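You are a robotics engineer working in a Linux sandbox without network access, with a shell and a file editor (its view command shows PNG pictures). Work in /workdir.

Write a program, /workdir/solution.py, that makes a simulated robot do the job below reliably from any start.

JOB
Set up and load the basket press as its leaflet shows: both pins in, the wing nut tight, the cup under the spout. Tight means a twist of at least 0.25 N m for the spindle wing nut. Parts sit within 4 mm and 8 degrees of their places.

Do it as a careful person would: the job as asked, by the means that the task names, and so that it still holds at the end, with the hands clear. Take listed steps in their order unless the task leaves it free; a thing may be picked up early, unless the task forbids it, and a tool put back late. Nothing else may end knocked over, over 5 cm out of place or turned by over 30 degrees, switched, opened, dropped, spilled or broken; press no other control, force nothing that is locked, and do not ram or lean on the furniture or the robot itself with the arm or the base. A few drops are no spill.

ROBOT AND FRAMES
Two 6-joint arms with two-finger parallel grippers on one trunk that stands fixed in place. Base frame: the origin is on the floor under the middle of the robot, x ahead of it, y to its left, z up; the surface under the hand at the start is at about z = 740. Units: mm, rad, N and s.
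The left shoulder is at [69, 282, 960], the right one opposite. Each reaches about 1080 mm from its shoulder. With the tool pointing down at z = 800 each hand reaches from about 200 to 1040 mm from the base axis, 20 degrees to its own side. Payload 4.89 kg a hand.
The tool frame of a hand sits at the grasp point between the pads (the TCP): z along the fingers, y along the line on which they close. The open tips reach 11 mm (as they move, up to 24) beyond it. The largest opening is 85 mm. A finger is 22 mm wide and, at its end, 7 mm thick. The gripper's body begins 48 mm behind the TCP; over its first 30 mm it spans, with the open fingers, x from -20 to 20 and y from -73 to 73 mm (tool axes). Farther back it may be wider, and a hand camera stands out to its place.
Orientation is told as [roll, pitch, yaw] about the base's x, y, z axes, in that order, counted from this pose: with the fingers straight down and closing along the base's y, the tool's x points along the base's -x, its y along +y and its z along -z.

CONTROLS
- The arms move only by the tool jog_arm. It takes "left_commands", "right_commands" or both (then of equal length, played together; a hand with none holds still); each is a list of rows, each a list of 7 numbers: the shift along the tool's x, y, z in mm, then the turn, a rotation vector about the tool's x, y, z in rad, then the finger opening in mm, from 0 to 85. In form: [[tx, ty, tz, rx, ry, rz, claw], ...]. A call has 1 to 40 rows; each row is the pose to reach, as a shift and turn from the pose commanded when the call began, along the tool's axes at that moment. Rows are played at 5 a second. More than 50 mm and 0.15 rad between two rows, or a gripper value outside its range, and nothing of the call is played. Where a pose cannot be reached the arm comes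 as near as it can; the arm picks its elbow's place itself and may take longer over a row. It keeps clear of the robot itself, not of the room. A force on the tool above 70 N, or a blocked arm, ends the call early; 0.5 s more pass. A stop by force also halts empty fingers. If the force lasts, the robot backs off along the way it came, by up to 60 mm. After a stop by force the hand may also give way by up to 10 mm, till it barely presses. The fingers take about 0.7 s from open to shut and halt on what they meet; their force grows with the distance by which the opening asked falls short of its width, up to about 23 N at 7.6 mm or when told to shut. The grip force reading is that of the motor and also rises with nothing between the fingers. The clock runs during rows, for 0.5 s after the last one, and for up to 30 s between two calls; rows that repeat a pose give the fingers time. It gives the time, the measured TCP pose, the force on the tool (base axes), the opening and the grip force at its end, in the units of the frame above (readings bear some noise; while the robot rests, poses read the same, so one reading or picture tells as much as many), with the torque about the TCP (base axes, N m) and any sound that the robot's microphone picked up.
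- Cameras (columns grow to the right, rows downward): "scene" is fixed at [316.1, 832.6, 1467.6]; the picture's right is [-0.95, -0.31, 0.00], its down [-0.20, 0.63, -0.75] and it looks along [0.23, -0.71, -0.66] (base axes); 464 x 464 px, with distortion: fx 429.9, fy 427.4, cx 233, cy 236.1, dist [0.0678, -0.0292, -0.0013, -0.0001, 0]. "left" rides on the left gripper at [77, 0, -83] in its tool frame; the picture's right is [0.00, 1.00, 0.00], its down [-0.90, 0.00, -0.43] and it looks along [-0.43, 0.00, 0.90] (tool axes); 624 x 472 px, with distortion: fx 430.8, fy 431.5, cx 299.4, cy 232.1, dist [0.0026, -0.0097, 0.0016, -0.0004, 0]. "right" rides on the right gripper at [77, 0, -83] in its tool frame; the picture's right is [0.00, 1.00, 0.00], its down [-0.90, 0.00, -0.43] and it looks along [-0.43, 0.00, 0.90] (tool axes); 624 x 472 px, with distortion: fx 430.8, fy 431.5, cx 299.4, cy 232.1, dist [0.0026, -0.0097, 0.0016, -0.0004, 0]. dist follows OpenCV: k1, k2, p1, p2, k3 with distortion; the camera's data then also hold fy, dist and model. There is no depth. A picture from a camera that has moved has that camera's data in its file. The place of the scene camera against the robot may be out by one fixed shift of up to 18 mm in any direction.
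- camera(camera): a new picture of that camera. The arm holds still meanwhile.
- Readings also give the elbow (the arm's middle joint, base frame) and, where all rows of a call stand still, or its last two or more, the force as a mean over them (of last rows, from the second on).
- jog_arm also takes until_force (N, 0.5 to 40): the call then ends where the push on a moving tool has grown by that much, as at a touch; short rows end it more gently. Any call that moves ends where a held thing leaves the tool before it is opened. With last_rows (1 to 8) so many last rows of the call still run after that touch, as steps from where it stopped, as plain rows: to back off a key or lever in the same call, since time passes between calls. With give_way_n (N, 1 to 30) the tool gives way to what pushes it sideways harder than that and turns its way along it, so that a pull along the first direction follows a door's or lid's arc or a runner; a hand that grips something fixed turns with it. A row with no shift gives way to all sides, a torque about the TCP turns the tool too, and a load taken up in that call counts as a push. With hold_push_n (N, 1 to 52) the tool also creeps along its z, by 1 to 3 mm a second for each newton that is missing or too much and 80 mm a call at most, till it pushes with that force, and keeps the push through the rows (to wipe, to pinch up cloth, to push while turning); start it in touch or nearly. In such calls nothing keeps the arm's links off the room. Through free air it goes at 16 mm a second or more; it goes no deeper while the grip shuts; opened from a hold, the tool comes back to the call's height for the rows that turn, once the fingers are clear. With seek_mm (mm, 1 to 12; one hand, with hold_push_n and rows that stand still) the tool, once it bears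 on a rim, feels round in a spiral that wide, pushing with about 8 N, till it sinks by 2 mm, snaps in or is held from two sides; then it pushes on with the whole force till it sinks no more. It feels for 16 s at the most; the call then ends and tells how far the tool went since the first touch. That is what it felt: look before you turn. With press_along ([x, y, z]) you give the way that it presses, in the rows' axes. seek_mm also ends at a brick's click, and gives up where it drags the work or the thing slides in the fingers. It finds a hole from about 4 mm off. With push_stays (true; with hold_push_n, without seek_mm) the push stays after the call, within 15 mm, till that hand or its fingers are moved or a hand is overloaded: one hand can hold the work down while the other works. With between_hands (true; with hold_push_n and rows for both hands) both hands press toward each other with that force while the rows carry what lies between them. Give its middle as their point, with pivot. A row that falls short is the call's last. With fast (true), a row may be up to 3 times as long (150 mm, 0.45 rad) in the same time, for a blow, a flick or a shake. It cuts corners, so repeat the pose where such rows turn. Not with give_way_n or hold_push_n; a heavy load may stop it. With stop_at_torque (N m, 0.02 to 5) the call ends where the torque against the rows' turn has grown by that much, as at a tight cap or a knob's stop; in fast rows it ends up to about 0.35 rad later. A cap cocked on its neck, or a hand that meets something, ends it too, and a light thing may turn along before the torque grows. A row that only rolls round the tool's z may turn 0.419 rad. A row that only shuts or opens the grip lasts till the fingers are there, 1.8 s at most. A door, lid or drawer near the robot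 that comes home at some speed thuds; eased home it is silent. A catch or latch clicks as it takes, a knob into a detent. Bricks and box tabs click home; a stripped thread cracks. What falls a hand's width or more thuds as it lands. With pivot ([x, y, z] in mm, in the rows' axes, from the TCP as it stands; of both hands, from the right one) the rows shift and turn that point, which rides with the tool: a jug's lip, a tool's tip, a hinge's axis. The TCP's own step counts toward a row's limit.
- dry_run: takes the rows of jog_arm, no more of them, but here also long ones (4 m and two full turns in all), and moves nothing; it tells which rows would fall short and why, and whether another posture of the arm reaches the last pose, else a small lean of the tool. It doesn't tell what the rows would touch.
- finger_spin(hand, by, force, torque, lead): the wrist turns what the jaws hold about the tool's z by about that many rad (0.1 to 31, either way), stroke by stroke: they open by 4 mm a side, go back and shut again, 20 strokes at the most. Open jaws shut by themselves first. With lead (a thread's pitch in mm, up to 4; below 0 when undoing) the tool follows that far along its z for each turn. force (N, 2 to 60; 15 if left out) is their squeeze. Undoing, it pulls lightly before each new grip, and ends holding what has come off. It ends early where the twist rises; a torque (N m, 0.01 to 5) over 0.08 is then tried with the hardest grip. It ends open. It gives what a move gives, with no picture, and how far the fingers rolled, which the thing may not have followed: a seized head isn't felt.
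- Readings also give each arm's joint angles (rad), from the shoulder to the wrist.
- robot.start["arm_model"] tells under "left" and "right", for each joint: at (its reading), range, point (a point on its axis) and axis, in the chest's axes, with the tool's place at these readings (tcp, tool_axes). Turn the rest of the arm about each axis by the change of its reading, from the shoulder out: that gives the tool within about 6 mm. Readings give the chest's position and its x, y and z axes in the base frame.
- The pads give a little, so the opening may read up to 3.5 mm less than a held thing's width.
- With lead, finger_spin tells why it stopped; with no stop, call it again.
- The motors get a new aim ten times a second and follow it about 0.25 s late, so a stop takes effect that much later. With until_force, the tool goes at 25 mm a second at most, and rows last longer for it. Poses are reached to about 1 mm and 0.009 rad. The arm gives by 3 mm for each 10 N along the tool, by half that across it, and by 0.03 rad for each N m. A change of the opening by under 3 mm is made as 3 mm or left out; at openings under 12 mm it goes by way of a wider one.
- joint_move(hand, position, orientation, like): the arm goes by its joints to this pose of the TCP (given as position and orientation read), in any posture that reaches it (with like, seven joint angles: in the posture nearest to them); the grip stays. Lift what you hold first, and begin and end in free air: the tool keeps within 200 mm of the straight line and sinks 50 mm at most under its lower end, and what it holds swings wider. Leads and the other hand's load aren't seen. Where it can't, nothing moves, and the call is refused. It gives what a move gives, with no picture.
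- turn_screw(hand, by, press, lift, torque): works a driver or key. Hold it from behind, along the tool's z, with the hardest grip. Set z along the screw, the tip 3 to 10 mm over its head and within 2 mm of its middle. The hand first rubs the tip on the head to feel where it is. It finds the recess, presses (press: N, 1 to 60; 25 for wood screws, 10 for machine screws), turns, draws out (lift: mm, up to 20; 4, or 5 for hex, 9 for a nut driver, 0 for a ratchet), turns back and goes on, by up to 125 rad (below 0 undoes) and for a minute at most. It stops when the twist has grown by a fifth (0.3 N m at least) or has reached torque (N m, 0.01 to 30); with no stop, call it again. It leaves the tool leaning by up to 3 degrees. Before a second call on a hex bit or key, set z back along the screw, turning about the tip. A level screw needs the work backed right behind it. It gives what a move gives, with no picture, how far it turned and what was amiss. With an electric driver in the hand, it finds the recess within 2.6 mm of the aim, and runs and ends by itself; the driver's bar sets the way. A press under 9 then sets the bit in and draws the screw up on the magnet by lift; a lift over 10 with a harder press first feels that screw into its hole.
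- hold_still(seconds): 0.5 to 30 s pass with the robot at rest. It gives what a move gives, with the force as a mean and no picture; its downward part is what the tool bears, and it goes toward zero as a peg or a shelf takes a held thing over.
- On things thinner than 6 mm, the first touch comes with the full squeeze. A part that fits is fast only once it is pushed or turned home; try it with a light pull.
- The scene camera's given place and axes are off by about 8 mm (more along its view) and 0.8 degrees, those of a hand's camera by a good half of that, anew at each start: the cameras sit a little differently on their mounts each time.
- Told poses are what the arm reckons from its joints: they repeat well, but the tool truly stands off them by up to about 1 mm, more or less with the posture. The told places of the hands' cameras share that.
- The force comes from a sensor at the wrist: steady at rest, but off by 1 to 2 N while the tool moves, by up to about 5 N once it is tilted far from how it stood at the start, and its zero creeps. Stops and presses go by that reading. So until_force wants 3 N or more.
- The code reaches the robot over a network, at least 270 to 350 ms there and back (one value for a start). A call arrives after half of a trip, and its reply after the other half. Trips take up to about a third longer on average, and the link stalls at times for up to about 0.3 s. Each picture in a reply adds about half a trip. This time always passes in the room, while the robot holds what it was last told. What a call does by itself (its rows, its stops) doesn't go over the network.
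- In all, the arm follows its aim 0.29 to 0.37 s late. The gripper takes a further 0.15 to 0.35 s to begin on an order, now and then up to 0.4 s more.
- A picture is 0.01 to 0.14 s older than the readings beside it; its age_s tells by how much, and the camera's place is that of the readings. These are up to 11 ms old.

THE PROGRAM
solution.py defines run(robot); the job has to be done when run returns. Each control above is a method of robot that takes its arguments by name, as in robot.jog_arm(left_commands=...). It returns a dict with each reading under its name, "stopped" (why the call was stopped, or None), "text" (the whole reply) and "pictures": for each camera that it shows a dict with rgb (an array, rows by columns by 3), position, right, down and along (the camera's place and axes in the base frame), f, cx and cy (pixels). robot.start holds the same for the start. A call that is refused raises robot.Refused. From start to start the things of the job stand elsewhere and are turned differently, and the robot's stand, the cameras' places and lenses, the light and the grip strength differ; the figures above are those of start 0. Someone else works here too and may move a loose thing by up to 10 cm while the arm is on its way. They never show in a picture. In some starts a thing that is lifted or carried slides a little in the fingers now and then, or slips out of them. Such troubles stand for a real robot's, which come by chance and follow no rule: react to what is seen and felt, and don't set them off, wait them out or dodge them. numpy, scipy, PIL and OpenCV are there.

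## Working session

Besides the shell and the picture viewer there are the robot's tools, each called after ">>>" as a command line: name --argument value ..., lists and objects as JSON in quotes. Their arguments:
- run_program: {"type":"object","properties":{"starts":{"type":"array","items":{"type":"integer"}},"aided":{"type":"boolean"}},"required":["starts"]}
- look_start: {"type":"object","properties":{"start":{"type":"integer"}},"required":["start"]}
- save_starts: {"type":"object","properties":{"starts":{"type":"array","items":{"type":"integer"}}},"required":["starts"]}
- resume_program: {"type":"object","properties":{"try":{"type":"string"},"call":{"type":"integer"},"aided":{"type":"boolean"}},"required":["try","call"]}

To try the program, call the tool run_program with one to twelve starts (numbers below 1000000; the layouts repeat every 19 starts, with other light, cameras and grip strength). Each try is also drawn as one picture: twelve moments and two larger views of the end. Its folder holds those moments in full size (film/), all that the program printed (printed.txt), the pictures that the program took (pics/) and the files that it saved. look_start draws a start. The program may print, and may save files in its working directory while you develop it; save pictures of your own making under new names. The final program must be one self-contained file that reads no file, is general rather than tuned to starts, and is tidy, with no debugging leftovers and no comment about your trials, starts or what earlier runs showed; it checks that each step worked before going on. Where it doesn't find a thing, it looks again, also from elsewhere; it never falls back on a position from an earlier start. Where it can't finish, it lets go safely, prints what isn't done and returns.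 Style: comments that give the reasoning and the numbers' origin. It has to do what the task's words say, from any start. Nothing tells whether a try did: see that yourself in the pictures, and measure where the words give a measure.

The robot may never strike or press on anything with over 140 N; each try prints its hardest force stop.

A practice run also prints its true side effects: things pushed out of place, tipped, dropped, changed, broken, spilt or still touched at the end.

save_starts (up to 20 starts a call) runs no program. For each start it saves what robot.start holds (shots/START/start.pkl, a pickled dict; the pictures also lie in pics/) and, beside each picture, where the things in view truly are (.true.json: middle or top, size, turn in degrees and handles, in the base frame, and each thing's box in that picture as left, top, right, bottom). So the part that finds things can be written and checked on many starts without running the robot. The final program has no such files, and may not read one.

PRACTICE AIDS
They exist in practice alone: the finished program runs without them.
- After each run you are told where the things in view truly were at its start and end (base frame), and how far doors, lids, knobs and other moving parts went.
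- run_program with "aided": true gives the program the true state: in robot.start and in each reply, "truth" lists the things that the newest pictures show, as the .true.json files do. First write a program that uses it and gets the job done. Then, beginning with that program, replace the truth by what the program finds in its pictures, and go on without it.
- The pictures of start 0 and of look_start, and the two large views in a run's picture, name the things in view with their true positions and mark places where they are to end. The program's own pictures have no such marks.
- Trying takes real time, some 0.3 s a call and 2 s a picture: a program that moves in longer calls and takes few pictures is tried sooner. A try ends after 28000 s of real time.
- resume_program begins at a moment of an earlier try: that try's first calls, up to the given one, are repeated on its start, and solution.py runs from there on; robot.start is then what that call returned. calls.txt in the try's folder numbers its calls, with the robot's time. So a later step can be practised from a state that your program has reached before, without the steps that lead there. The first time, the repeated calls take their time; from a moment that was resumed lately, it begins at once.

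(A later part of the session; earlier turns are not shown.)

```bash
cd /workdir; cat src/h_plan.py; cat dev/wrap.py
```

```text
# --------------------------------------------------------------------------------------
# Planning: where each part goes, the ways to hold it, and the choice among them.
# --------------------------------------------------------------------------------------
HOVER = 85.0  # from this far behind a grasp, the part lies in the middle of the hand's picture
LEANS = np.radians([0, 12, -12, 24, -24, 36, -36, 48, -48])


class Grasp:
    """A way to hold a part: the tool's pose in the part's frame, and the width between the pads."""

    def __init__(self, tool, width, play, cost):
        self.tool, self.width, self.cost = tool, width, cost
        self.opening = min(WIDE, width + 2 * play)  # on the way to the part
        self.release = min(self.opening, width + 7)


def pinches(spot, axis, width, bite, cost=0.0, leans=LEANS, play=6.0, down=-UP):
    """Grasps from above that close on a spot along an axis, leaning about that axis.

    The pads' lowest corner ends bite mm under the spot; a leaning pad meets the spot near that
    corner. Spot, axis and the way down are given in the part's frame.
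    """
    frame = pose(spot)
    across = unit(np.cross(axis, down))
    frame[:3, :3] = np.c_[across, axis, np.cross(across, axis)]
    grasps = []
    for lean in leans:
        aside = 9.6 * np.sin(lean)
        depth = (bite - (11 - abs(aside)) * abs(np.sin(lean))) / np.cos(lean)
        tool = frame @ pose(turn=(0, lean, 0)) @ pose((aside, 0, depth - tip_reach(width)))
        grasps += [Grasp(tool @ flat(yaw=flip), width, play, cost + 1.5 * lean ** 2) for flip in (0, np.pi)]
    return grasps


ROUND = [level(k * np.pi / 12) for k in range(12)]
STAVE_GAPS = {k: level(k * np.pi / 10) for k in range(-4, 5)}

# The grasps with which upright parts go into the press.
# A half is held by its wall, at a gap between two staves, so that each pad lies on both.
HALF_GRASPS = [grasp for k in range(-3, 4) for bite, cost in ((12, 0), (6, 0.5))
               for grasp in pinches(56.3 * STAVE_GAPS[k] + (HALF_HEIGHT - 9) * UP, STAVE_GAPS[k],
                                    7.5, bite, cost + 0.06 * k * k, LEANS[:7], play=7)]
GRASPS = {
    BLACK_HALF: HALF_GRASPS,
    SILVER_HALF: HALF_GRASPS,
    # Bags and boards are held across, beside the notch, where the inner finger clears the spindle.
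    MASH_BAG: [grasp for y in (-26, -22, 22, 26)
               for grasp in pinches((24.5, y, BAG_HEIGHT - 12), X, 46, 9, 0.1 * (abs(y) - 22), play=8)],
    HALF_MOON: [grasp for y in (-26, -22, 22, 26) for grasp in pinches((25, y, 8), X, 48, 6, 0.1 * (abs(y) - 22))],
    PRESS_BLOCK: pinches((0, 0, 15), X, 73.4, 7) + [
        grasp for x in (-24, 0, 24) for grasp in pinches((x, 0, 16), Y, 21.4, 8, 0.3 + abs(x) / 50)],
    THRUST_PLATE: [grasp for axis in ROUND for grasp in pinches((0, 0, 16), axis, 32, 5.5)],
    WING_NUT: pinches((0, 0, 13), Y, 28.4, 8) + pinches((0, 0, 14), X, 59.2, 7, 0.5),
    # Held near the pads' edge, the cup goes under the spout with 7 mm more room for the hand.
    MUST_CUP: [grasp for axis in ROUND for grasp in pinches((0, 0, 30), axis, 47, 8)] + [
        grasp for axis in ROUND for side in (-7, 7)
        for grasp in pinches(30 * UP + side * np.cross(UP, axis), axis, 47, 10, 1.5, leans=(0.08 * np.sign(side),))],
    # A pin lies flat and has to stand: the hand's leans before and after add up to a right angle.
    BASKET_PIN: pinches((0, 0, 10), Y, 14, 5.5, down=X,
                        leans=np.radians([0, 10, -10, 20, -20, 27, -27, 34, -34, 45, -45, 54, -54])),
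}

# All the lines on which a part can be pinched at all, as (spot, axis, width): for one that is
# hemmed in or has fallen over.
HALF_LINES = ([(56.3 * axis + z * UP, axis, 7.5) for axis in STAVE_GAPS.values() for z in (7, 36, 65)]
              + [(56.3 * axis + 36 * UP, UP, 71.6) for axis in STAVE_GAPS.values()])
LINES = {
    BLACK_HALF: HALF_LINES,
    SILVER_HALF: HALF_LINES,
    MASH_BAG: [((24.5, y, z), X, 48) for y in (-22, 0, 22) for z in (13, 26, 39)]
    + [((x, y, 26), UP, BAG_HEIGHT) for x, y in ((16, 0), (34, 0), (22, -25), (22, 25))],
    HALF_MOON: [((25, y, 7), level(turn), 50) for y in (-12, 0, 12) for turn in (-0.3, 0, 0.3)]
    + [((x, y, 7), UP, BOARD_HEIGHT) for x, y in ((17, 0), (40, 0), (12, -30), (12, 30))],
    PRESS_BLOCK: [((0, 0, 13), X, 73.4)] + [((x, 0, 13), axis, width) for x in (-28, 0, 28)
                                            for axis, width in ((Y, 21.4), (UP, BLOCK_HEIGHT))],
    THRUST_PLATE: [((0, 0, z), axis, width) for axis in ROUND for z, width in ((16, 32), (4.5, 67.8))]
    + [(side * 28 * axis + 4 * UP, UP, 8.2) for axis in ROUND[::2] for side in (-1, 1)],
    WING_NUT: [((0, 0, 11), axis, 28.4) for axis in ROUND[4:9]] + [((0, 0, 14), X, 59.2), ((0, 0, 11), UP, 22)]
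    + [((x, 0, 14), Y, 7.6) for x in (-27, 27)],
    MUST_CUP: [((0, 0, z), axis, width) for axis in ROUND for z, width in ((12, 44), (30, 47))] + [((0, 0, 21), UP, 41.5)],
    BASKET_PIN: [((0, 0, z), level(np.pi / 2 + turn), width) for turn in (-0.2, 0, 0.2)
                 for z, width in ((22, 14), (10, 14), (-2, 14), (-14, 5.8), (-26, 5.8))]
    + [((0, y, -7), UP, PIN_SHAFT + PIN_HEAD) for y in (-6, 0, 6)],
}


def spare_grasps(thing, table):
    """Grasps on all of a thing's lines that are level enough as it lies now."""
    down, grasps = -thing.pose[2, :3], []
    for (spot, axis, width), play in itertools.product(LINES[thing.kind], (5.5, 3.2)):
        slope = abs(down @ axis)
        # The lower finger's outer edge stays 1.3 mm over the table.
        room = apply(thing.pose, spot)[2] - table - 1.3 - (width / 2 + play + 7) * slope
        for bite in {min(room, 9.0), min(room, 4.0)}:
            if slope < 0.6 and bite > 1.5:
                grasps += pinches(spot, axis, width, bite, 0.1 * (15 - bite - play) + slope, play=play, down=down)
    return grasps


class Place:
    """Where a part belongs, in the press's frame.

    mouth: the height from which on the part has to be well lined up.
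    above: the height from which it comes straight down.
    drop: the fingers do not fit into the basket beside this part, so they let go at its rim.
    entry: the part comes down that far to the side of its place and then moves in.
    thread: the part is let go that far above its place, and then screwed down.
    """

    def __init__(self, name, kind, T, mouth, above=SPINDLE_TOP + 18, drop=False, entry=(0, 0, 0), thread=0.0):
        self.name, self.kind, self.pose, self.mouth, self.above = name, kind, T, mouth, above
        self.drop, self.entry, self.thread = drop, np.array(entry, float), thread
        self.free_turn = kind is BASKET_PIN or kind is WING_NUT or not kind.repeats
        count = 24 if self.free_turn else kind.repeats
        self.variants = [T @ flat(z=thread, yaw=2 * np.pi * k / count) for k in range(count)]
        self.thing, self.done = None, False

    def error(self, T):
        """How far the middle of a part at T is from its place (mm), and how far it is turned (rad)."""
        D, middle = inv(self.pose) @ T, self.kind.shape.middle
        turn = 0.0 if self.free_turn else wrap(yaw_of(D), 2 * np.pi / self.kind.repeats)
        return np.linalg.norm(apply(D, middle) - middle), np.hypot(turn, tilt_of(D))


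BOARD_LEVEL = FLOOR + BAG_HEIGHT
BLOCK_LEVEL = BOARD_LEVEL + BOARD_HEIGHT
PLATE_LEVEL = BLOCK_LEVEL + BLOCK_HEIGHT
NUT_LEVEL = PLATE_LEVEL + PLATE_HEIGHT
FIRST_TURN = 1.5  # the nut is turned this far onto the thread before it is let go


def leaflet():
    """The leaflet's steps in their order. The back of the press is its side away from the spout."""
    sides = (("back", 0), ("front", np.pi))
    return [
        Place("black-hooped half", BLACK_HALF, flat(z=FLOOR), FLOOR + 3),
        # The halves meet with hardly a gap, and the tray leaves 8 mm round them.
        Place("silver-hooped half", SILVER_HALF, flat(z=FLOOR, yaw=np.pi), FLOOR + 3, entry=(-4, 0, 0)),
        *(Place(f"{name} pin", BASKET_PIN, flat(0, y, FLOOR + SILVER_LUG_TOP), FLOOR + SILVER_LUG_TOP)
          for name, y in (("first", -POST_Y), ("second", POST_Y))),
        *(Place(f"{name} mash bag", MASH_BAG, flat(z=FLOOR, yaw=yaw), RIM, drop=True) for name, yaw in sides),
        *(Place(f"{name} board", HALF_MOON, flat(z=BOARD_LEVEL, yaw=yaw), RIM, drop=True) for name, yaw in sides),
        *(Place(f"{name} block", PRESS_BLOCK, flat(0, y, BLOCK_LEVEL), RIM) for name, y in (("first", 20), ("second", -20))),
        Place("thrust plate", THRUST_PLATE, flat(z=PLATE_LEVEL), SPINDLE_TOP),
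        Place("wing nut", WING_NUT, flat(z=NUT_LEVEL), SPINDLE_TOP, thread=SPINDLE_TOP - 4 - NUT_LEVEL),
        # The spout overhangs the cup's rim by 9 mm.
        Place("cup", MUST_CUP, flat(CUP_X, 0, CUP_LEVEL), CUP_LEVEL, above=82, entry=(-15, 0, 0))]


def tightness(room):
    """What a clearance costs: nothing from 8 mm on, and under 1 mm it will not do."""
    return np.inf if room < 1 else max(0.0, 8 - room) ** 2 / 16


def strain(arm, T):
    """What a posture costs: a nearly straight elbow or a wrist near its end leaves no way to correct."""
    joints = arm.kinematics.solve(T, slack=0.12)
    if joints is None:
        return np.inf
    return 2 * max(0.0, 0.7 - joints[2]) + max(0.0, abs(joints[5]) - 2.4) + max(0.0, abs(joints[4] - np.pi / 2) - 0.7)


def slant_of(T):
    """How far the z axis of a tool or camera is from pointing straight down."""
    return np.pi - tilt_of(T)


def taking_cost(arm, thing, grasp):
    """The cost of taking a thing where it lies."""
    tool = thing.pose @ grasp.tool
    cost = strain(arm, tool) + 2 * max(0.0, slant_of(tool @ arm.mount) - 0.5) ** 2  # steep views measure best
    cost += 2 * arm.world.failed.count(grasp)
    for T, opening, ignore in ((tool, grasp.opening, ()), (tool, grasp.width, (thing,)),
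                               (tool @ flat(z=-25), grasp.opening, ()), (tool @ flat(z=-55), grasp.opening, ()),
                               (tool @ flat(z=-HOVER), WIDE, ()), (shifted(tool, 40 * UP), grasp.width, (thing,)),
                               (shifted(tool, 100 * UP), grasp.width, (thing,))):
        if cost < np.inf:
            cost += tightness(arm.room(T, opening, ignore) + 3 * (T is not tool))
    return cost


def release_pose(world, place, target, hold, width):
    """The pose at which a part is let go that lies at hold in the tool's frame."""
    if place is None or not place.drop:
        return target
    tips = apply(target @ inv(hold), gripper_balls(round(width))[:, :3])[:, 2].min()
    return shifted(target, max(0.0, world.press.pose[2, 3] + RIM + 1.5 - tips) * UP)


def giving_cost(arm, thing, grasp, target, place=None):
    """The cost of bringing a thing down to a pose, in the press or on the table."""
    world = arm.world
    tool = release_pose(world, place, target, inv(grasp.tool), grasp.width) @ grasp.tool
    ignore = [thing]
    if place and place.drop:
        ignore += [other for other in world.things if other.place and other.kind in HALVES]
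    rise = max(60.0, world.table + place.above + 2 - target[2, 3]) if place else 100.0
    cost = strain(arm, tool) + 0.03 * (tool[2, 3] - (target @ grasp.tool)[2, 3])
    stations = [shifted(tool, height * UP) for height in (0, 25, rise)]
    if place and place.kind is BASKET_PIN:
        # From some 28 degrees off the pin's axis the camera sees the point past the head, and
        # sees it shift against the hole whichever way.
        sight = unit((tool @ arm.mount)[:3, 3] - target[:3, 3])
        cost += 8 * (np.arccos(sight[2]) - 0.5) ** 2
    if place and place.entry.any():
        stations += [shifted(T, world.press.pose[:3, :3] @ place.entry) for T in stations]
    if place and place.thread:
        stations += [target @ flat(z=z, yaw=-turn) @ grasp.tool
                  for z, turn in ((0, FIRST_TURN / 2), (0, FIRST_TURN), (60, FIRST_TURN))]
    for T in stations:
        if cost < np.inf:
            cost += tightness(arm.room(T, grasp.release, ignore) + 3 * (T[2, 3] > tool[2, 3] + 1))
    return cost


def cheapest(options, best=(np.inf, None)):
    """The (cost, choice) that costs least, of (least cost, choice, function that gives the rest)."""
    for least, choice, rest in sorted(options, key=lambda option: option[0]):
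        if least < best[0]:
            best = min(best, (least + rest(), choice), key=lambda pair: pair[0])
    return best


def usable(holds, cost_of):
    """The (cost, arm, grasp) that can be done, the cheapest first."""
    costs = [(grasp.cost + cost_of(arm, grasp), arm, grasp) for arm, grasp in holds]
    return sorted((entry for entry in costs if entry[0] < np.inf), key=lambda entry: entry[0])


def hands_apart(first, second):
    """Whether a second hand can come to a part that the first one holds, and the first one leave."""
    stations = [(0, first.opening, 0, second.opening), (0, first.width, 0, second.width),
                (0, first.width, 25, second.opening), (0, first.width, 50, WIDE), (0, first.width, HOVER, WIDE),
                (25, first.opening, 0, second.width), (50, first.opening, 0, second.width)]
    # The fingers' points lie 5 mm apart, so less than that may already be a touch.
    return all(ball_gap(moved(first.tool @ flat(z=-back), gripper_balls(round(opening))),
                        moved(second.tool @ flat(z=-away), gripper_balls(round(other)))) > 6
               for back, opening, away, other in stations)


def meeting_pose(giver, thing, first, second):
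    """A pose of the thing in the air at which both arms can hold it, or None."""
    taker = giver.other

    def rest(T):
        stations = [(giver, T @ first.tool @ flat(z=-back)) for back in (0, 60)]
        stations += [(taker, T @ second.tool @ flat(z=-back)) for back in (0, HOVER)]
        if min(arm.room(tool, WIDE, [thing]) for arm, tool in stations) < 20:
            return np.inf
        joints = [arm.kinematics.solve(tool) for arm, tool in stations]
        near = min(ball_gap(np.vstack(giver.kinematics.balls(joints[0])), taker.body(joints[2])),
                   ball_gap(np.vstack(taker.kinematics.balls(joints[2])), giver.body(joints[0])))
        return 0.0 if near > 25 else np.inf

    rng = np.random.default_rng(2)
    poses = [pose(rng.uniform((420, -200, 180), (700, 200, 400)) + giver.world.table * UP, turn)
             for turn in Rotation.random(1500, 3).as_rotvec()]
    return cheapest((strain(giver, T @ first.tool) + strain(taker, T @ second.tool) + slant_of(T @ second.tool) / 4,
                     T, functools.partial(rest, T)) for T in poses)[1]


class Plans:
    """The ways to get a thing to a place or nearer to it. Each gives its (cost, details)."""

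    def __init__(self, arms, thing, place, spots):
        self.arms, self.thing, self.place, self.spots = arms, thing, place, spots
        self.world = arms[0].world
        self.targets = [self.world.press.pose @ variant for variant in place.variants]
        self.holds = list(itertools.product(arms, GRASPS[thing.kind]))

    def takings(self):
        spare = itertools.product(self.arms, spare_grasps(self.thing, self.world.table))
        return usable([*self.holds, *spare], lambda arm, grasp: taking_cost(arm, self.thing, grasp))

    def givings(self):
        return usable(self.holds, lambda arm, grasp: min(giving_cost(arm, self.thing, grasp, T, self.place)
                                                         for T in self.targets))

    def onward_cost(self, T, options):
        """What the cheapest of some (cost, arm, grasp) would cost if the thing lay at T."""
        start, self.thing.pose = self.thing.pose, T
        cost = cheapest((cost, arm, functools.partial(taking_cost, arm, self.thing, grasp))
                        for cost, arm, grasp in options)[0]
        self.thing.pose = start
        return cost

    def direct(self):
        """In one go: (arm, grasp, target, place)."""
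        thing, place, best = self.thing, self.place, (np.inf, None)
        for arm, grasp in sorted(self.holds, key=lambda hold: hold[1].cost):
            if grasp.cost < best[0]:
                cost = grasp.cost + taking_cost(arm, thing, grasp)
                best = cheapest(((cost, (arm, grasp, T, place), functools.partial(giving_cost, arm, thing, grasp, T, place))
                                 for T in self.targets), best)
        return best

    def way_round(self):
        """Lay it down upright where a direct move can follow: (arm, grasp, spot)."""
        firsts = [entry for entry in self.takings if slant_of(self.thing.kind.rest @ entry[2].tool) < 1.0]
        best = (np.inf, None)
        for T in self.spots if firsts and self.givings else ():
            cost, details = cheapest((cost, (arm, grasp, T), functools.partial(giving_cost, arm, self.thing, grasp, T))
                                     for cost, arm, grasp in firsts)
            if cost + self.givings[0][0] < best[0]:
                best = min(best, (cost + self.onward_cost(T, self.givings), details), key=lambda pair: pair[0])
            if best[0] < firsts[0][0] + self.givings[0][0] + 1.5:
                break
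        return best[0] + 0.5, best[1]

    def hand_over(self):
        """Set a fallen part upright by passing it to the other hand: (arm, grasp, other's grasp, pose)."""
        kind = self.thing.kind
        seconds = sorted((grasp for grasp in GRASPS[kind] if slant_of(kind.rest @ grasp.tool) < 0.5),
                         key=lambda grasp: grasp.cost)
        for cost, arm, first in [] if kind.upright(self.thing.pose) else self.takings[:60]:
            for second in itertools.islice((grasp for grasp in seconds if hands_apart(first, grasp)), 2):
                T = meeting_pose(arm, self.thing, first, second)
                if T is not None:
                    return cost + 6, (arm, first, second, T)
        return np.inf, None

    def drag(self):
        """Slide a low part under the shut fingertips to where it can be grasped: (arm, touch, shift)."""
        thing, world = self.thing, self.world
        top = apply(thing.pose, thing.shape.corners)[:, 2].max()
        if top > world.table + 30:  # a taller one would tip over
            return np.inf, None
        # The tips may press anywhere well within its outline.
        spots = thing.middle + [(0, 0, 0), *(30 * level(k * np.pi / 6) for k in range(12))]
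        spots = spots[(thing.shape.distance(apply(inv(thing.pose), spots)) < -6) | (np.arange(13) == 0)]
        touches = [flat(x, y, top, heading) @ TOOL_DOWN @ pose(turn=(0, lean, 0)) @ pose((11 * np.sign(lean), 0, -tip_reach(0)))
                   for x, y, _ in spots for heading in np.arange(24) * np.pi / 12 for lean in (0, -0.35, 0.35, -0.65, 0.65, -0.9, 0.9)]

        def touching_cost(arm, T):
            return strain(arm, T) + sum(tightness(arm.room(shifted(T, height * UP), 0, [thing])) for height in (0, 50))

        starts = [(touching_cost(arm, T) + tightness(arm.room(T @ flat(z=-HOVER), WIDE)), arm, T)
                  for arm in self.arms for T in touches]
        starts = [start for start in starts if start[0] < np.inf]
        holds = [(grasp.cost, arm, grasp) for arm, grasp in self.holds]
        for distance, heading in itertools.product((40, 80, 120, 160, 200), np.arange(24) * np.pi / 12):
            way = np.linspace(0, distance, distance // 20 + 1)[1:, None] * level(heading)
            swept = np.vstack([moved(shifted(thing.pose, shift), thing.balls()) for shift in way])
            if starts and world.clearance(swept, [thing]) > 8 and world.bare_room(swept[:, :3]).min() > 0:
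                cost = self.onward_cost(shifted(thing.pose, way[-1]), holds)
                if cost < 3:
                    cost, details = cheapest(
                        (least, (arm, inv(thing.pose) @ T, way[-1]),
                         lambda arm=arm, T=T: max(touching_cost(arm, shifted(T, shift)) for shift in way))
                        for least, arm, T in starts)
                    if details:
                        return cost + 8, details
        return np.inf, None




# ---------------- development wrapper (never part of the final file) ----------------
import pickle, time as _time, traceback, base64, zlib, os
np.set_printoptions(precision=2, suppress=True, linewidth=200)
LOG = []; TRUTH = {}; STATE = dict(calls=0, clock=0)
class Spy:
    def __init__(s, r): s.r = r; s.start = r.start; s.Refused = r.Refused
    def __getattr__(s, name):
        def call(**k):
            rep = getattr(s.r, name)(**k); STATE['calls'] += 1
            STATE['clock'] = rep.get('clock', STATE['clock'])
            if rep.get('truth') is not None and name == 'camera': TRUTH['now'] = rep['truth']
            LOG.append((name, k, {a: b for a, b in rep.items() if a != 'text' or rep.get('stopped')}))
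            if name != 'camera':
                side = 'left' if 'left_commands' in k or k.get('hand') == 'left' else 'right'
                snd = [l for l in rep['text'].splitlines() if 'sound' in l.lower() or 'heard' in l.lower()]
                if rep['stopped'] or snd or VERBOSE:
                    say('   ', name, side, len(k.get(side + '_commands', ())), {a: b for a, b in k.items() if 'commands' not in a}, np.array(rep[side + '_position']), 'F', np.array(rep[side + '_force']), 'T', np.array(rep[side + '_wrist_torque']), 'op', rep[side + '_opening'], rep[side + '_grasp_force'], (rep['stopped'] or '')[:70], *snd)
            return rep
        return call
_print = print; TRACE = open('trace.txt', 'w')
def say(*a): _print(' '.join(' '.join(map(str, (f"[{STATE['calls']} {STATE['clock']:.0f}s]", *a))).replace('np.float64', '').replace('array', '').split()), file=TRACE, flush=True)
def print(*a): _print(*a); say('PRINT', *a)
def brief(T): return f"{T[:3,3]} {np.degrees(turn_of(T))}"
NAMES = {id(k.shape): k.name for k in STOCK}; NAMES[id(PRESS)] = 'press'; NAMES[id(EASEL)] = 'easel'
FITS = []; QUIET = [False]
_fit = fit
def fit(shape, guess, views, spread, others=(), axes=None):
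    T, s = _fit(shape, guess, views, spread, others, axes)
    if views and not QUIET[0] and not (shape is NUT and s < 0.5 and len(others)):
        say('  fit', NAMES.get(id(shape)), f'{len(views)}v sup {s:.2f} moved', apply(T, shape.middle) - apply(guess, shape.middle), np.degrees(turn_of(T @ inv(guess))))
        v = views[0]; im = np.clip(v.image, 0, 255).astype(np.uint8)[..., ::-1].copy()
        pts = apply(T, shape.points[shape.seen_from(apply(inv(T), v.eye))]); pts = pts[v.shows(pts, others)]
        for p in np.rint(v.project(pts)).astype(int): im[p[1], p[0]] = (0, 255, 0)
        cv2.imwrite(f"fit_{STATE['calls']:03d}_{len(FITS):03d}_{NAMES.get(id(shape),'x').split()[-1]}.png", im); FITS.append(1)
    return T, s
def quiet(cls, name):
    f = getattr(cls, name)
    def g(*a, **k):
        old = QUIET[0]; QUIET[0] = True
        try: return f(*a, **k)
        finally: QUIET[0] = old
    setattr(cls, name, g)
quiet(Bench, 'survey'); quiet(Chart, 'find')
_calibrate = calibrate
def calibrate(press, views, reaches):
    P, s = _calibrate(press, views, reaches)
    say('calibrate', len(views), f'sup {s:.2f}', brief(P), [(l.offset[:3, 3], l.zeros * 1000) for l in dict.fromkeys(v.lens for v in views)])
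    return P, s
_find = Chart.find
def find(self, kind, *a):
    r = _find(self, kind, *a); say('  find', kind.name, [(round(q, 2), apply(T, kind.shape.middle).round(), round(np.degrees(tilt_of(T)))) for q, T in r[:3]]); return r
Chart.find = find
def traced(cls, name, show):
    f = getattr(cls, name, None)
    if f is None: return
    def g(*a, **k):
        t = _time.process_time(); r = f(*a, **k); say(name, show(a, r), f'({_time.process_time()-t:.1f}s)'); return r
    setattr(cls, name, g)
traced(Job, 'choose', lambda a, r: f"{a[1].name}: {r[0].__name__} at {r[1].middle.round()} {r[2][0].side} " + (f"w{r[2][1].width} cost {r[2][1].cost:.2f} lean {np.degrees(slant_of(r[1].pose@r[2][1].tool)):.0f} G {brief(r[2][1].tool)}" if isinstance(r[2][1], Grasp) else f"{r[2][2]}"))
traced(Job, 'take', lambda a, r: f"opening {a[1].opening} squeeze {a[1].squeeze} force {a[1].force}")
traced(Job, 'touch_down', lambda a, r: f"{r:.2f} force {a[1].force}")
def truth_of(thing):
    key = thing.kind.name.split()[-1] if 'hooped' not in thing.kind.name else thing.kind.name.split()[0]
    c = [t for t in TRUTH.get('now', []) if key in t['name'] and ('pin block' not in t['name'])]
    if not c: return ''
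    t = min(c, key=lambda t: np.linalg.norm(thing.middle - t['centre'])); return f"ERR {(thing.middle - t['centre']).round(1)} TRUE {t['centre']} yaw {t['yaw']} tilt {t['tilt']}"
traced(Job, 'measure', lambda a, r: f"{a[1].name} {brief(inv(a[1].pose) @ r)} err {a[1].error(r)[0]:.1f}mm {np.degrees(a[1].error(r)[1]):.1f}deg " + truth_of(a[1].thing))
traced(Job, 'sits', lambda a, r: f"{a[1].name} {r}")
traced(Job, 'seat', lambda a, r: f"{a[2].name} {r}")
traced(Job, 'see_again', lambda a, r: f"{a[1].middle} " + truth_of(a[1]))
traced(Job, 'see_hold', lambda a, r: f"{a[1].held.middle} slide {brief(a[1].hold @ a[1].grasp.tool)} " + truth_of(a[1].held))
traced(Job, 'thread_pin', lambda a, r: f"{r} left {a[1].tool[2,3]-a[2][2,3]:.1f} force {a[1].force}")
traced(Job, 'review', lambda a, r: f"{a[1]}")
traced(Job, 'examine', lambda a, r: f'{a[1].name} {a[2]} missing {a[0].missing(a[1])} last {brief(a[0].world.things[-1].pose)} ' + (truth_of(a[0].world.things[-1]) if a[0].world.things[-1].kind else ''))
traced(Job, 'search', lambda a, r: f"{a[1].name}")
traced(Wrench, 'pull_tight', lambda a, r: f'{r} level {a[0].level:.1f} ' + str([l[2][a[0].arm.side + '_wrist_torque'][2] for l in LOG[-14:]]))
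traced(Job, 'put_aside', lambda a, r: "")
traced(Bench, 'survey', lambda a, r: [(t.middle.round(), round(np.degrees(yaw_of(t.pose @ inv(EASEL_REST))))) for t in a[0].world.things if t.shape is EASEL])
def dump_state(job):
    kinds = list(STOCK); w = job.world
    return dict(table=w.table, things=[(kinds.index(t.kind) if t.kind else 'P' if t.shape is PRESS else 'E', t.pose, t.margin, job.places.index(t.place) if t.place else None) for t in w.things],
                lens=[(vars(a.lens), a.mount) for a in job.arms], plan=[x.astype(np.float32) for x in w.floor_plan], calls=STATE['calls'], start={k: v for k, v in job.arms[0].robot.start.items() if k in ('arm_model', 'chest position', 'chest axes')})
def load_state(job, S):
    kinds = list(STOCK); w = job.world; w.table = S['table']; w.unseen = 0; w.things = []
    for k, T, m, p in S['things']:
        t = Thing(PRESS if k == 'P' else EASEL if k == 'E' else kinds[k].shape, T, None if isinstance(k, str) else kinds[k], m)
        if p is not None: t.place = job.places[p]; job.places[p].thing = t; t.place.done = True
        w.things.append(t)
    w.press = w.things[0]; w.floor_plan = S['plan']; STATE['calls'] = S['calls']
    for a, (l, mount) in zip(job.arms, S['lens']): vars(a.lens).update(l); a.mount = mount
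_run = run
def run(robot):
    robot = Spy(robot); t0 = _time.time()
    class Stop(BaseException): pass
    _fill, _survey = Job.fill, Job.survey
    def fill(job, place, *a):
        k = job.places.index(place)
        if k < FIRST: return
        if k > LAST: raise Stop
        job.arms[0].send([job.arms[0].aim])
        pickle.dump(dump_state(job), open(f'state{k}.pkl', 'wb')); say('=====', k, place.name, f'real {_time.time()-t0:.0f}s')
        return _fill(job, place, *a)
    Job.fill = fill
    if RESUME:
        S = pickle.loads(zlib.decompress(base64.b64decode(RESUME)))
        pic = dict(rgb=np.zeros((8, 8, 3)), f=1, cx=0, cy=0, right=(1, 0, 0), down=(0, 1, 0), along=(0, 0, 1), position=(0, 0, 0))
        robot.start = {**robot.start, **S['start'], 'pictures': dict(left=pic, right=pic)}
        Job.survey = lambda job: load_state(job, S)
    try: _run(robot)
    except Stop: pass
    except Exception: print(traceback.format_exc()[-1500:])
    finally:
        say(f'end, real {_time.time()-t0:.0f}s cpu {_time.process_time():.0f}s')
        if KEEP: pickle.dump((robot.start, LOG), open('log.pkl', 'wb'))
```

```bash
cd /workdir; cat src/a_geom.py src/b_shape.py src/c_kit.py
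```

```text
import contextlib
import copy
import functools
import heapq
import itertools

import cv2
import numpy as np
from scipy import ndimage
from scipy.spatial.distance import cdist
from scipy.spatial.transform import Rotation

# --------------------------------------------------------------------------------------
# Poses: 4 x 4 matrices, mm and rad.
# --------------------------------------------------------------------------------------
X, Y, UP = np.eye(3)
TOOL_DOWN = np.diag([-1.0, 1.0, -1.0, 1.0])  # the tool's axes at roll = pitch = yaw = 0


def pose(position=(0, 0, 0), turn=(0, 0, 0)):
    """A pose from a position and a rotation vector."""
    T = np.eye(4)
    T[:3, :3] = cv2.Rodrigues(np.array(turn, float))[0]
    T[:3, 3] = position
    return T


def flat(x=0.0, y=0.0, z=0.0, yaw=0.0):
    """An upright pose."""
    return pose((x, y, z), (0, 0, yaw))


def inv(T):
    out = np.eye(4)
    out[:3, :3] = T[:3, :3].T
    out[:3, 3] = -T[:3, :3].T @ T[:3, 3]
    return out


def apply(T, points):
    return np.asarray(points, float) @ T[:3, :3].T + T[:3, 3]


def shifted(T, by):
    """The pose moved along the base's axes."""
    out = T.copy()
    out[:3, 3] += by
    return out


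def turn_of(T):
    return Rotation.from_matrix(T[:3, :3]).as_rotvec()


def twist_of(T):
    return np.r_[T[:3, 3], turn_of(T)]


def yaw_of(T):
    return np.arctan2(T[1, 0] - T[0, 1], T[0, 0] + T[1, 1])


def tilt_of(T):
    return np.arccos(np.clip(T[2, 2], -1, 1))


def wrap(angle, period=2 * np.pi):
    return (angle + period / 2) % period - period / 2


def unit(v):
    v = np.asarray(v, float)
    return v / np.maximum(np.linalg.norm(v, axis=-1, keepdims=True), 1e-9)


def level(heading):
    return np.array([np.cos(heading), np.sin(heading), 0])


def gap(A, B):
    """Distance and angle between two poses."""
    D = inv(A) @ B
    return np.linalg.norm(D[:3, 3]), np.linalg.norm(turn_of(D))


def between(A, B, share):
    """The pose part of the way from A to B: straight line, steady turn."""
    D = inv(A) @ B
    return A @ pose(D[:3, 3] * share, turn_of(D) * share)


def steps(A, B, step):
    """Poses from A on to B, at most step mm and 0.12 rad apart."""
    distance, angle = gap(A, B)
    count = int(max(distance / step, angle / 0.12)) + 1
    return [between(A, B, (k + 1) / count) for k in range(count)]


# --------------------------------------------------------------------------------------
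# Shapes: every thing is a few upright solids, which give both its edges and its bulk.
# --------------------------------------------------------------------------------------
def arc(radius, start, end, centre=(0, 0), count=12):
    angles = np.linspace(start, end, count)
    return np.c_[np.cos(angles), np.sin(angles)] * radius + centre


def disc(radius, x=0.0, y=0.0):
    count = int(np.clip(1.5 * radius, 20, 72))
    return arc(radius, 0, 2 * np.pi, (x, y), count + 1)[:-1]


def box(x0, x1, y0, y1):
    return np.array([(x0, y0), (x1, y0), (x1, y1), (x0, y1)], float)


def turned(outline, angle):
    c, s = np.cos(angle), np.sin(angle)
    return outline @ np.array([[c, s], [-s, c]])


def inset(outline, by):
    """The outline with every side moved inward."""
    along = unit(np.roll(outline, -1, 0) - outline)
    before = np.roll(along, 1, 0)
    corner = (along + before) / (1 + (along * before).sum(1))[:, None]
    return outline + by * corner[:, ::-1] * (-1, 1)


class Solid:
    """An outline (counter-clockwise) drawn upward through levels, perhaps with a hole.

    A level is a height, or a height and how far the outline is drawn in there.
    edges names the edges that show in a picture: t(op), b(ottom), s(ides).
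    """

    def __init__(self, outline, *levels, hole=None, edges="tbs"):
        self.outline, self.hole, self.edges = outline, hole, edges
        self.levels = [z if isinstance(z, tuple) else (z, 0.0) for z in levels]
        self.corners = np.array([(*xy, z) for z, by in self.levels for xy in inset(outline, by)])

    def edge_rows(self, step):
        """Per edge point: place, direction, and the normals of the two faces that meet there."""
        rows = []

        def add(starts, ends, face_a, face_b):
            for a, b, first, second in zip(starts, ends, face_a, face_b):
                count = max(1, int(np.linalg.norm(b - a) / step + 0.37))
                for share in (np.arange(count) + 0.5) / count:
                    rows.append((*(a + share * (b - a)), *unit(b - a), *first, *second))

        for loop in (self.outline, self.hole):
            if loop is None:
                continue
            outer = loop is self.outline
            rings = [np.c_[inset(loop, by) if outer else loop[::-1], np.full(len(loop), z)]
                     for z, by in self.levels]
            cap = np.tile(UP, (len(loop), 1))
            faces = [unit(np.cross(np.roll(low, -1, 0) - low, high - low))
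                     for low, high in zip(rings, rings[1:])]
            for k, (ring, below, above) in enumerate(zip(rings, [-cap] + faces, faces + [cap])):
                place = "b" if k == 0 else "t" if k == len(faces) else "s"
                if place in self.edges and (outer or place == "t"):
                    add(ring, np.roll(ring, -1, 0), below, above)
            if outer and "s" in self.edges:
                for low, high, face in zip(rings, rings[1:], faces):
                    add(low, high, face, np.roll(face, 1, 0))
        return rows


class Shape:
    PAD = 30.0  # the distance maps reach this far round the shape

    def __init__(self, *solids, step=2.0, cell=0.5, by_hue=False):
        self.solids, self.cell, self.by_hue = solids, cell, by_hue
        rows = np.array([row for solid in solids for row in solid.edge_rows(step)]).reshape(-1, 12)
        self.points, self.along, self.face_a, self.face_b = np.split(rows, 4, axis=1)
        self.corners = np.vstack([solid.corners for solid in solids])
        self.sharp = (self.face_a * self.face_b).sum(1) < 0.6  # faces over 53 degrees apart

        # The bulk: one slab between each two levels, as a map of distances to its outline.
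        slabs = [(inset(s.outline, max(a[1], b[1])), s.hole, a[0], b[0])
                 for s in solids for a, b in zip(s.levels, s.levels[1:])]
        self.bottoms, self.tops = np.array([slab[2:] for slab in slabs], float).T
        self.low, self.high = self.corners.min(0), self.corners.max(0)
        self.middle = (self.low + self.high) / 2
        self.radius = np.linalg.norm(self.high - self.low) / 2
        self.origin = self.low[:2] - self.PAD
        size = np.ceil((self.high[:2] + self.PAD - self.origin) / cell).astype(int)
        self.maps = np.empty((*size, len(slabs)), np.float32)
        for k, (outline, hole, _, _) in enumerate(slabs):
            mask = np.zeros(size[::-1], np.uint8)
            for loop, value in ((outline, 1), (hole, 0)):
                if loop is not None:
                    cells = np.round((loop - self.origin) / cell * 16).astype(np.int32)
                    cv2.fillPoly(mask, [cells], value, shift=4)
            outside, inside = (cv2.distanceTransform(m, cv2.DIST_L2, cv2.DIST_MASK_PRECISE)
                               for m in (1 - mask, mask))
            self.maps[..., k] = (outside - np.maximum(inside - 1, 0)).T * cell
        # For sight lines: a bit per slab, by place and by height. The slabs are shrunk a
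        # little so that an edge does not hide itself.
        bits = 1 << np.arange(len(slabs))
        heights = np.arange(self.low[2], self.high[2] + cell, cell)[:, None]
        self.place_bits = (self.maps < -0.5 * cell) @ bits
        self.height_bits = ((heights >= self.bottoms) & (heights <= self.tops)) @ bits
        self.height_bits[[0, -1]] = 0

    def grounded(self, T):
        """The pose moved up or down till the shape stands on z = 0."""
        return shifted(T, -apply(T, self.corners)[:, 2].min() * UP)

    def distance(self, points):
        """Distance of points (in the shape's frame) from the bulk; below 0 inside."""
        cells = np.round((points[:, :2] - self.origin) / self.cell).astype(int)
        held = np.clip(cells, 0, np.array(self.maps.shape[:2]) - 1)
        side = self.maps[held[:, 0], held[:, 1]] + np.hypot(*(cells - held).T)[:, None] * self.cell
        height = np.maximum(self.bottoms - points[:, 2:], points[:, 2:] - self.tops)
        outside = np.hypot(np.maximum(side, 0), np.maximum(height, 0))
        return (outside + np.minimum(np.maximum(side, height), 0)).min(1)

    def hides(self, points, eye):
        """Which points the bulk hides from the eye (all in the shape's frame)."""
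        length = np.linalg.norm(eye - points, axis=1)
        way = unit(eye - points) + 1e-9
        near, far = (self.low - points) / way, (self.high - points) / way
        enter = np.maximum(np.minimum(near, far).max(1), 2 * self.cell)
        leave = np.minimum(np.maximum(near, far).min(1), length)
        hidden = enter < leave
        if hidden.any():
            enter, leave = enter[hidden, None], leave[hidden, None]
            along = np.minimum(enter + np.arange(0, (leave - enter).max(), 2 * self.cell), leave)
            samples = points[hidden, None] + way[hidden, None] * along[..., None]
            x, y, z = np.moveaxis((samples - (*self.origin, self.low[2])) / self.cell + 0.5, -1, 0).astype(int)
            hidden[hidden] = (self.place_bits[x, y] & self.height_bits.take(z, mode="clip")).any(1)
        return hidden

    def seen_from(self, eye):
        """Indices of the edge points that show: creases, and the outlines of round faces."""
        way = eye - self.points
        a, b = (way * self.face_a).sum(1) > 0, (way * self.face_b).sum(1) > 0
        index = np.flatnonzero(np.where(self.sharp, a | b, a != b))
        return index[~self.hides(self.points[index], eye)]


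# --------------------------------------------------------------------------------------
# The kit, in mm. The sizes were measured by fitting these shapes to close pictures.
# The press's frame lies on the table under the spindle, with x away from the spout.
# --------------------------------------------------------------------------------------
TABLE = 740.0  # the table's height in the base frame, as the task gives it
BASE_TOP, FLOOR, POST_TOP, SPINDLE_TOP = 6.0, 65.5, 111.5, 196.0
POST_Y, CUP_X, CUP_LEVEL = 77.0, -116.6, 8.0
HALF_HEIGHT, BAG_HEIGHT, BOARD_HEIGHT, BLOCK_HEIGHT, PLATE_HEIGHT = 72.0, 52.0, 14.0, 26.0, 22.0
BLACK_LUG_TOP, SILVER_LUG_TOP = 53.5, 61.0
PIN_SHAFT, PIN_HEAD = 32.0, 17.5
RIM = FLOOR + HALF_HEIGHT

PRESS = Shape(
    Solid(box(-146.4, 92.3, -104, 104), 0, BASE_TOP, edges="t"),
    *(Solid(disc(5.4, x, y), BASE_TOP, 11, edges="t") for x in (-135.9, 80.2) for y in (-93, 93)),
    Solid(disc(27.7, -116.9), BASE_TOP, 7.4, hole=disc(24.2, -116.9), edges="t"),
    Solid(np.vstack([arc(72, -2.93, 2.93, count=68), arc(68.9, 2.93, -2.93, count=68)]),
          FLOOR, 74.6, edges="t"),
    Solid(disc(72), FLOOR - 3, FLOOR, edges=""),
    Solid(box(-101.6, -68, -14.6, 14.6), FLOOR - 3, 72, edges="t"),
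    *(Solid(disc(7.5, 0, y), BASE_TOP, POST_TOP, hole=disc(3.35, 0, y), edges="ts")
      for y in (-POST_Y, POST_Y)),
    Solid(disc(6.9), FLOOR, SPINDLE_TOP - 4, (SPINDLE_TOP + 0.3, 1.8), edges="ts"),
    step=3.0)


def basket_half(lug_top):
    """Ten staves, two hoops, two lugs; x runs from the basket's axis to the middle stave gap."""
    staves = [Solid(turned(box(53.6, 58.9, -6.55, 6.55), (k - 4.5) * np.pi / 10), 0, 71.6, edges="ts")
              for k in range(10)]
    hoop = np.vstack([arc(60.3, -1.53, 1.53, count=40), arc(58.6, 1.53, -1.53, count=40)])
    lugs = [Solid(disc(8.1, 0, y), lug_top - 6.7, lug_top, hole=disc(3.45, 0, y), edges="tb")
            for y in (-POST_Y, POST_Y)]
    return Shape(*staves, Solid(hoop, 10.4, 24.4, edges="tb"), Solid(hoop, 47.3, 61.3, edges="tb"), *lugs)


def mirrored(half_outline):
    """A whole outline from its half with y >= 0."""
    upper = np.array(half_outline, float)
    return np.vstack([upper[:-1], upper[:0:-1] * (1, -1)])


# The cloth shines grey toward its outline, so that only the hue shows where a bag ends.
BAG = Shape(Solid(
    mirrored([(50, 0), (49.2, 8.3), (47, 16.8), (43.4, 24.8), (38, 32.2), (31.3, 39), (23.2, 44.1), (15.4, 46.6),
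              (8.7, 46.8), (4.3, 43.4), (2.1, 37.1), (1.2, 28), (0.7, 19), (1.4, 12.8), (4.4, 7.7), (7.4, 3.7),
              (8.4, 0)]),
    (0, 8), (3, 4), (9, 0.9), 22, (41, 0.6), (46.5, 2.6), (50, 5.3), (BAG_HEIGHT, 8)), step=3.0, by_hue=True)
BOARD = Shape(Solid(np.vstack([arc(50.2, -1.553, 1.553, count=40), arc(8.6, 1.466, -1.466, count=10)]),
                    0, BOARD_HEIGHT))
BLOCK = Shape(Solid(box(-36.2, 36.2, -10.4, 10.4), 0.3, BLOCK_HEIGHT - 0.3))
PLATE = Shape(Solid(disc(33.9), 0, 8.2, hole=disc(7.9), edges="tb"),
              Solid(disc(16), 8.2, PLATE_HEIGHT, hole=disc(7.9)))
NUT = Shape(Solid(disc(14.2), 0, 22, hole=disc(7.4)),
            Solid(box(13.3, 29.6, -3.8, 3.8), 4.7, 22.8), Solid(box(-29.6, -13.3, -3.8, 3.8), 4.7, 22.8))
CUP = Shape(Solid(disc(24), (0, 2.8), (14, 1.9), (28, 0.9), 41.5, hole=disc(22.5)))
PIN = Shape(Solid(disc(6.9), 0.3, PIN_HEAD - 0.8, (PIN_HEAD - 0.2, 0.45)),
            Solid(disc(2.9), (-PIN_SHAFT, 1.5), 5 - PIN_SHAFT, 0, edges="bs"), step=1.5, cell=0.25)
PIN_BLOCK = Shape(Solid(box(-45, 0, -18, 18), 0, 22, hole=disc(3.8, -25), edges="t"),
                  Solid(box(0, 45, -18, 18), 0, 22, hole=disc(3.8, 25), edges="t"))
# A leaflet's easel, drawn lying on its side: a panel that leans back by 30 degrees, a foot
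# plate, and the room between them, where its struts stand.
EASEL = Shape(Solid(np.array([(0, 0), (3, 0), (152, 264), (150, 265)], float), -210, 210),
              Solid(box(0, 193, 0, 2), -210, 210),
              Solid(np.array([(3, 0), (193, 0), (151, 262)], float), -195, 195, edges=""), step=8, cell=1.0)
```

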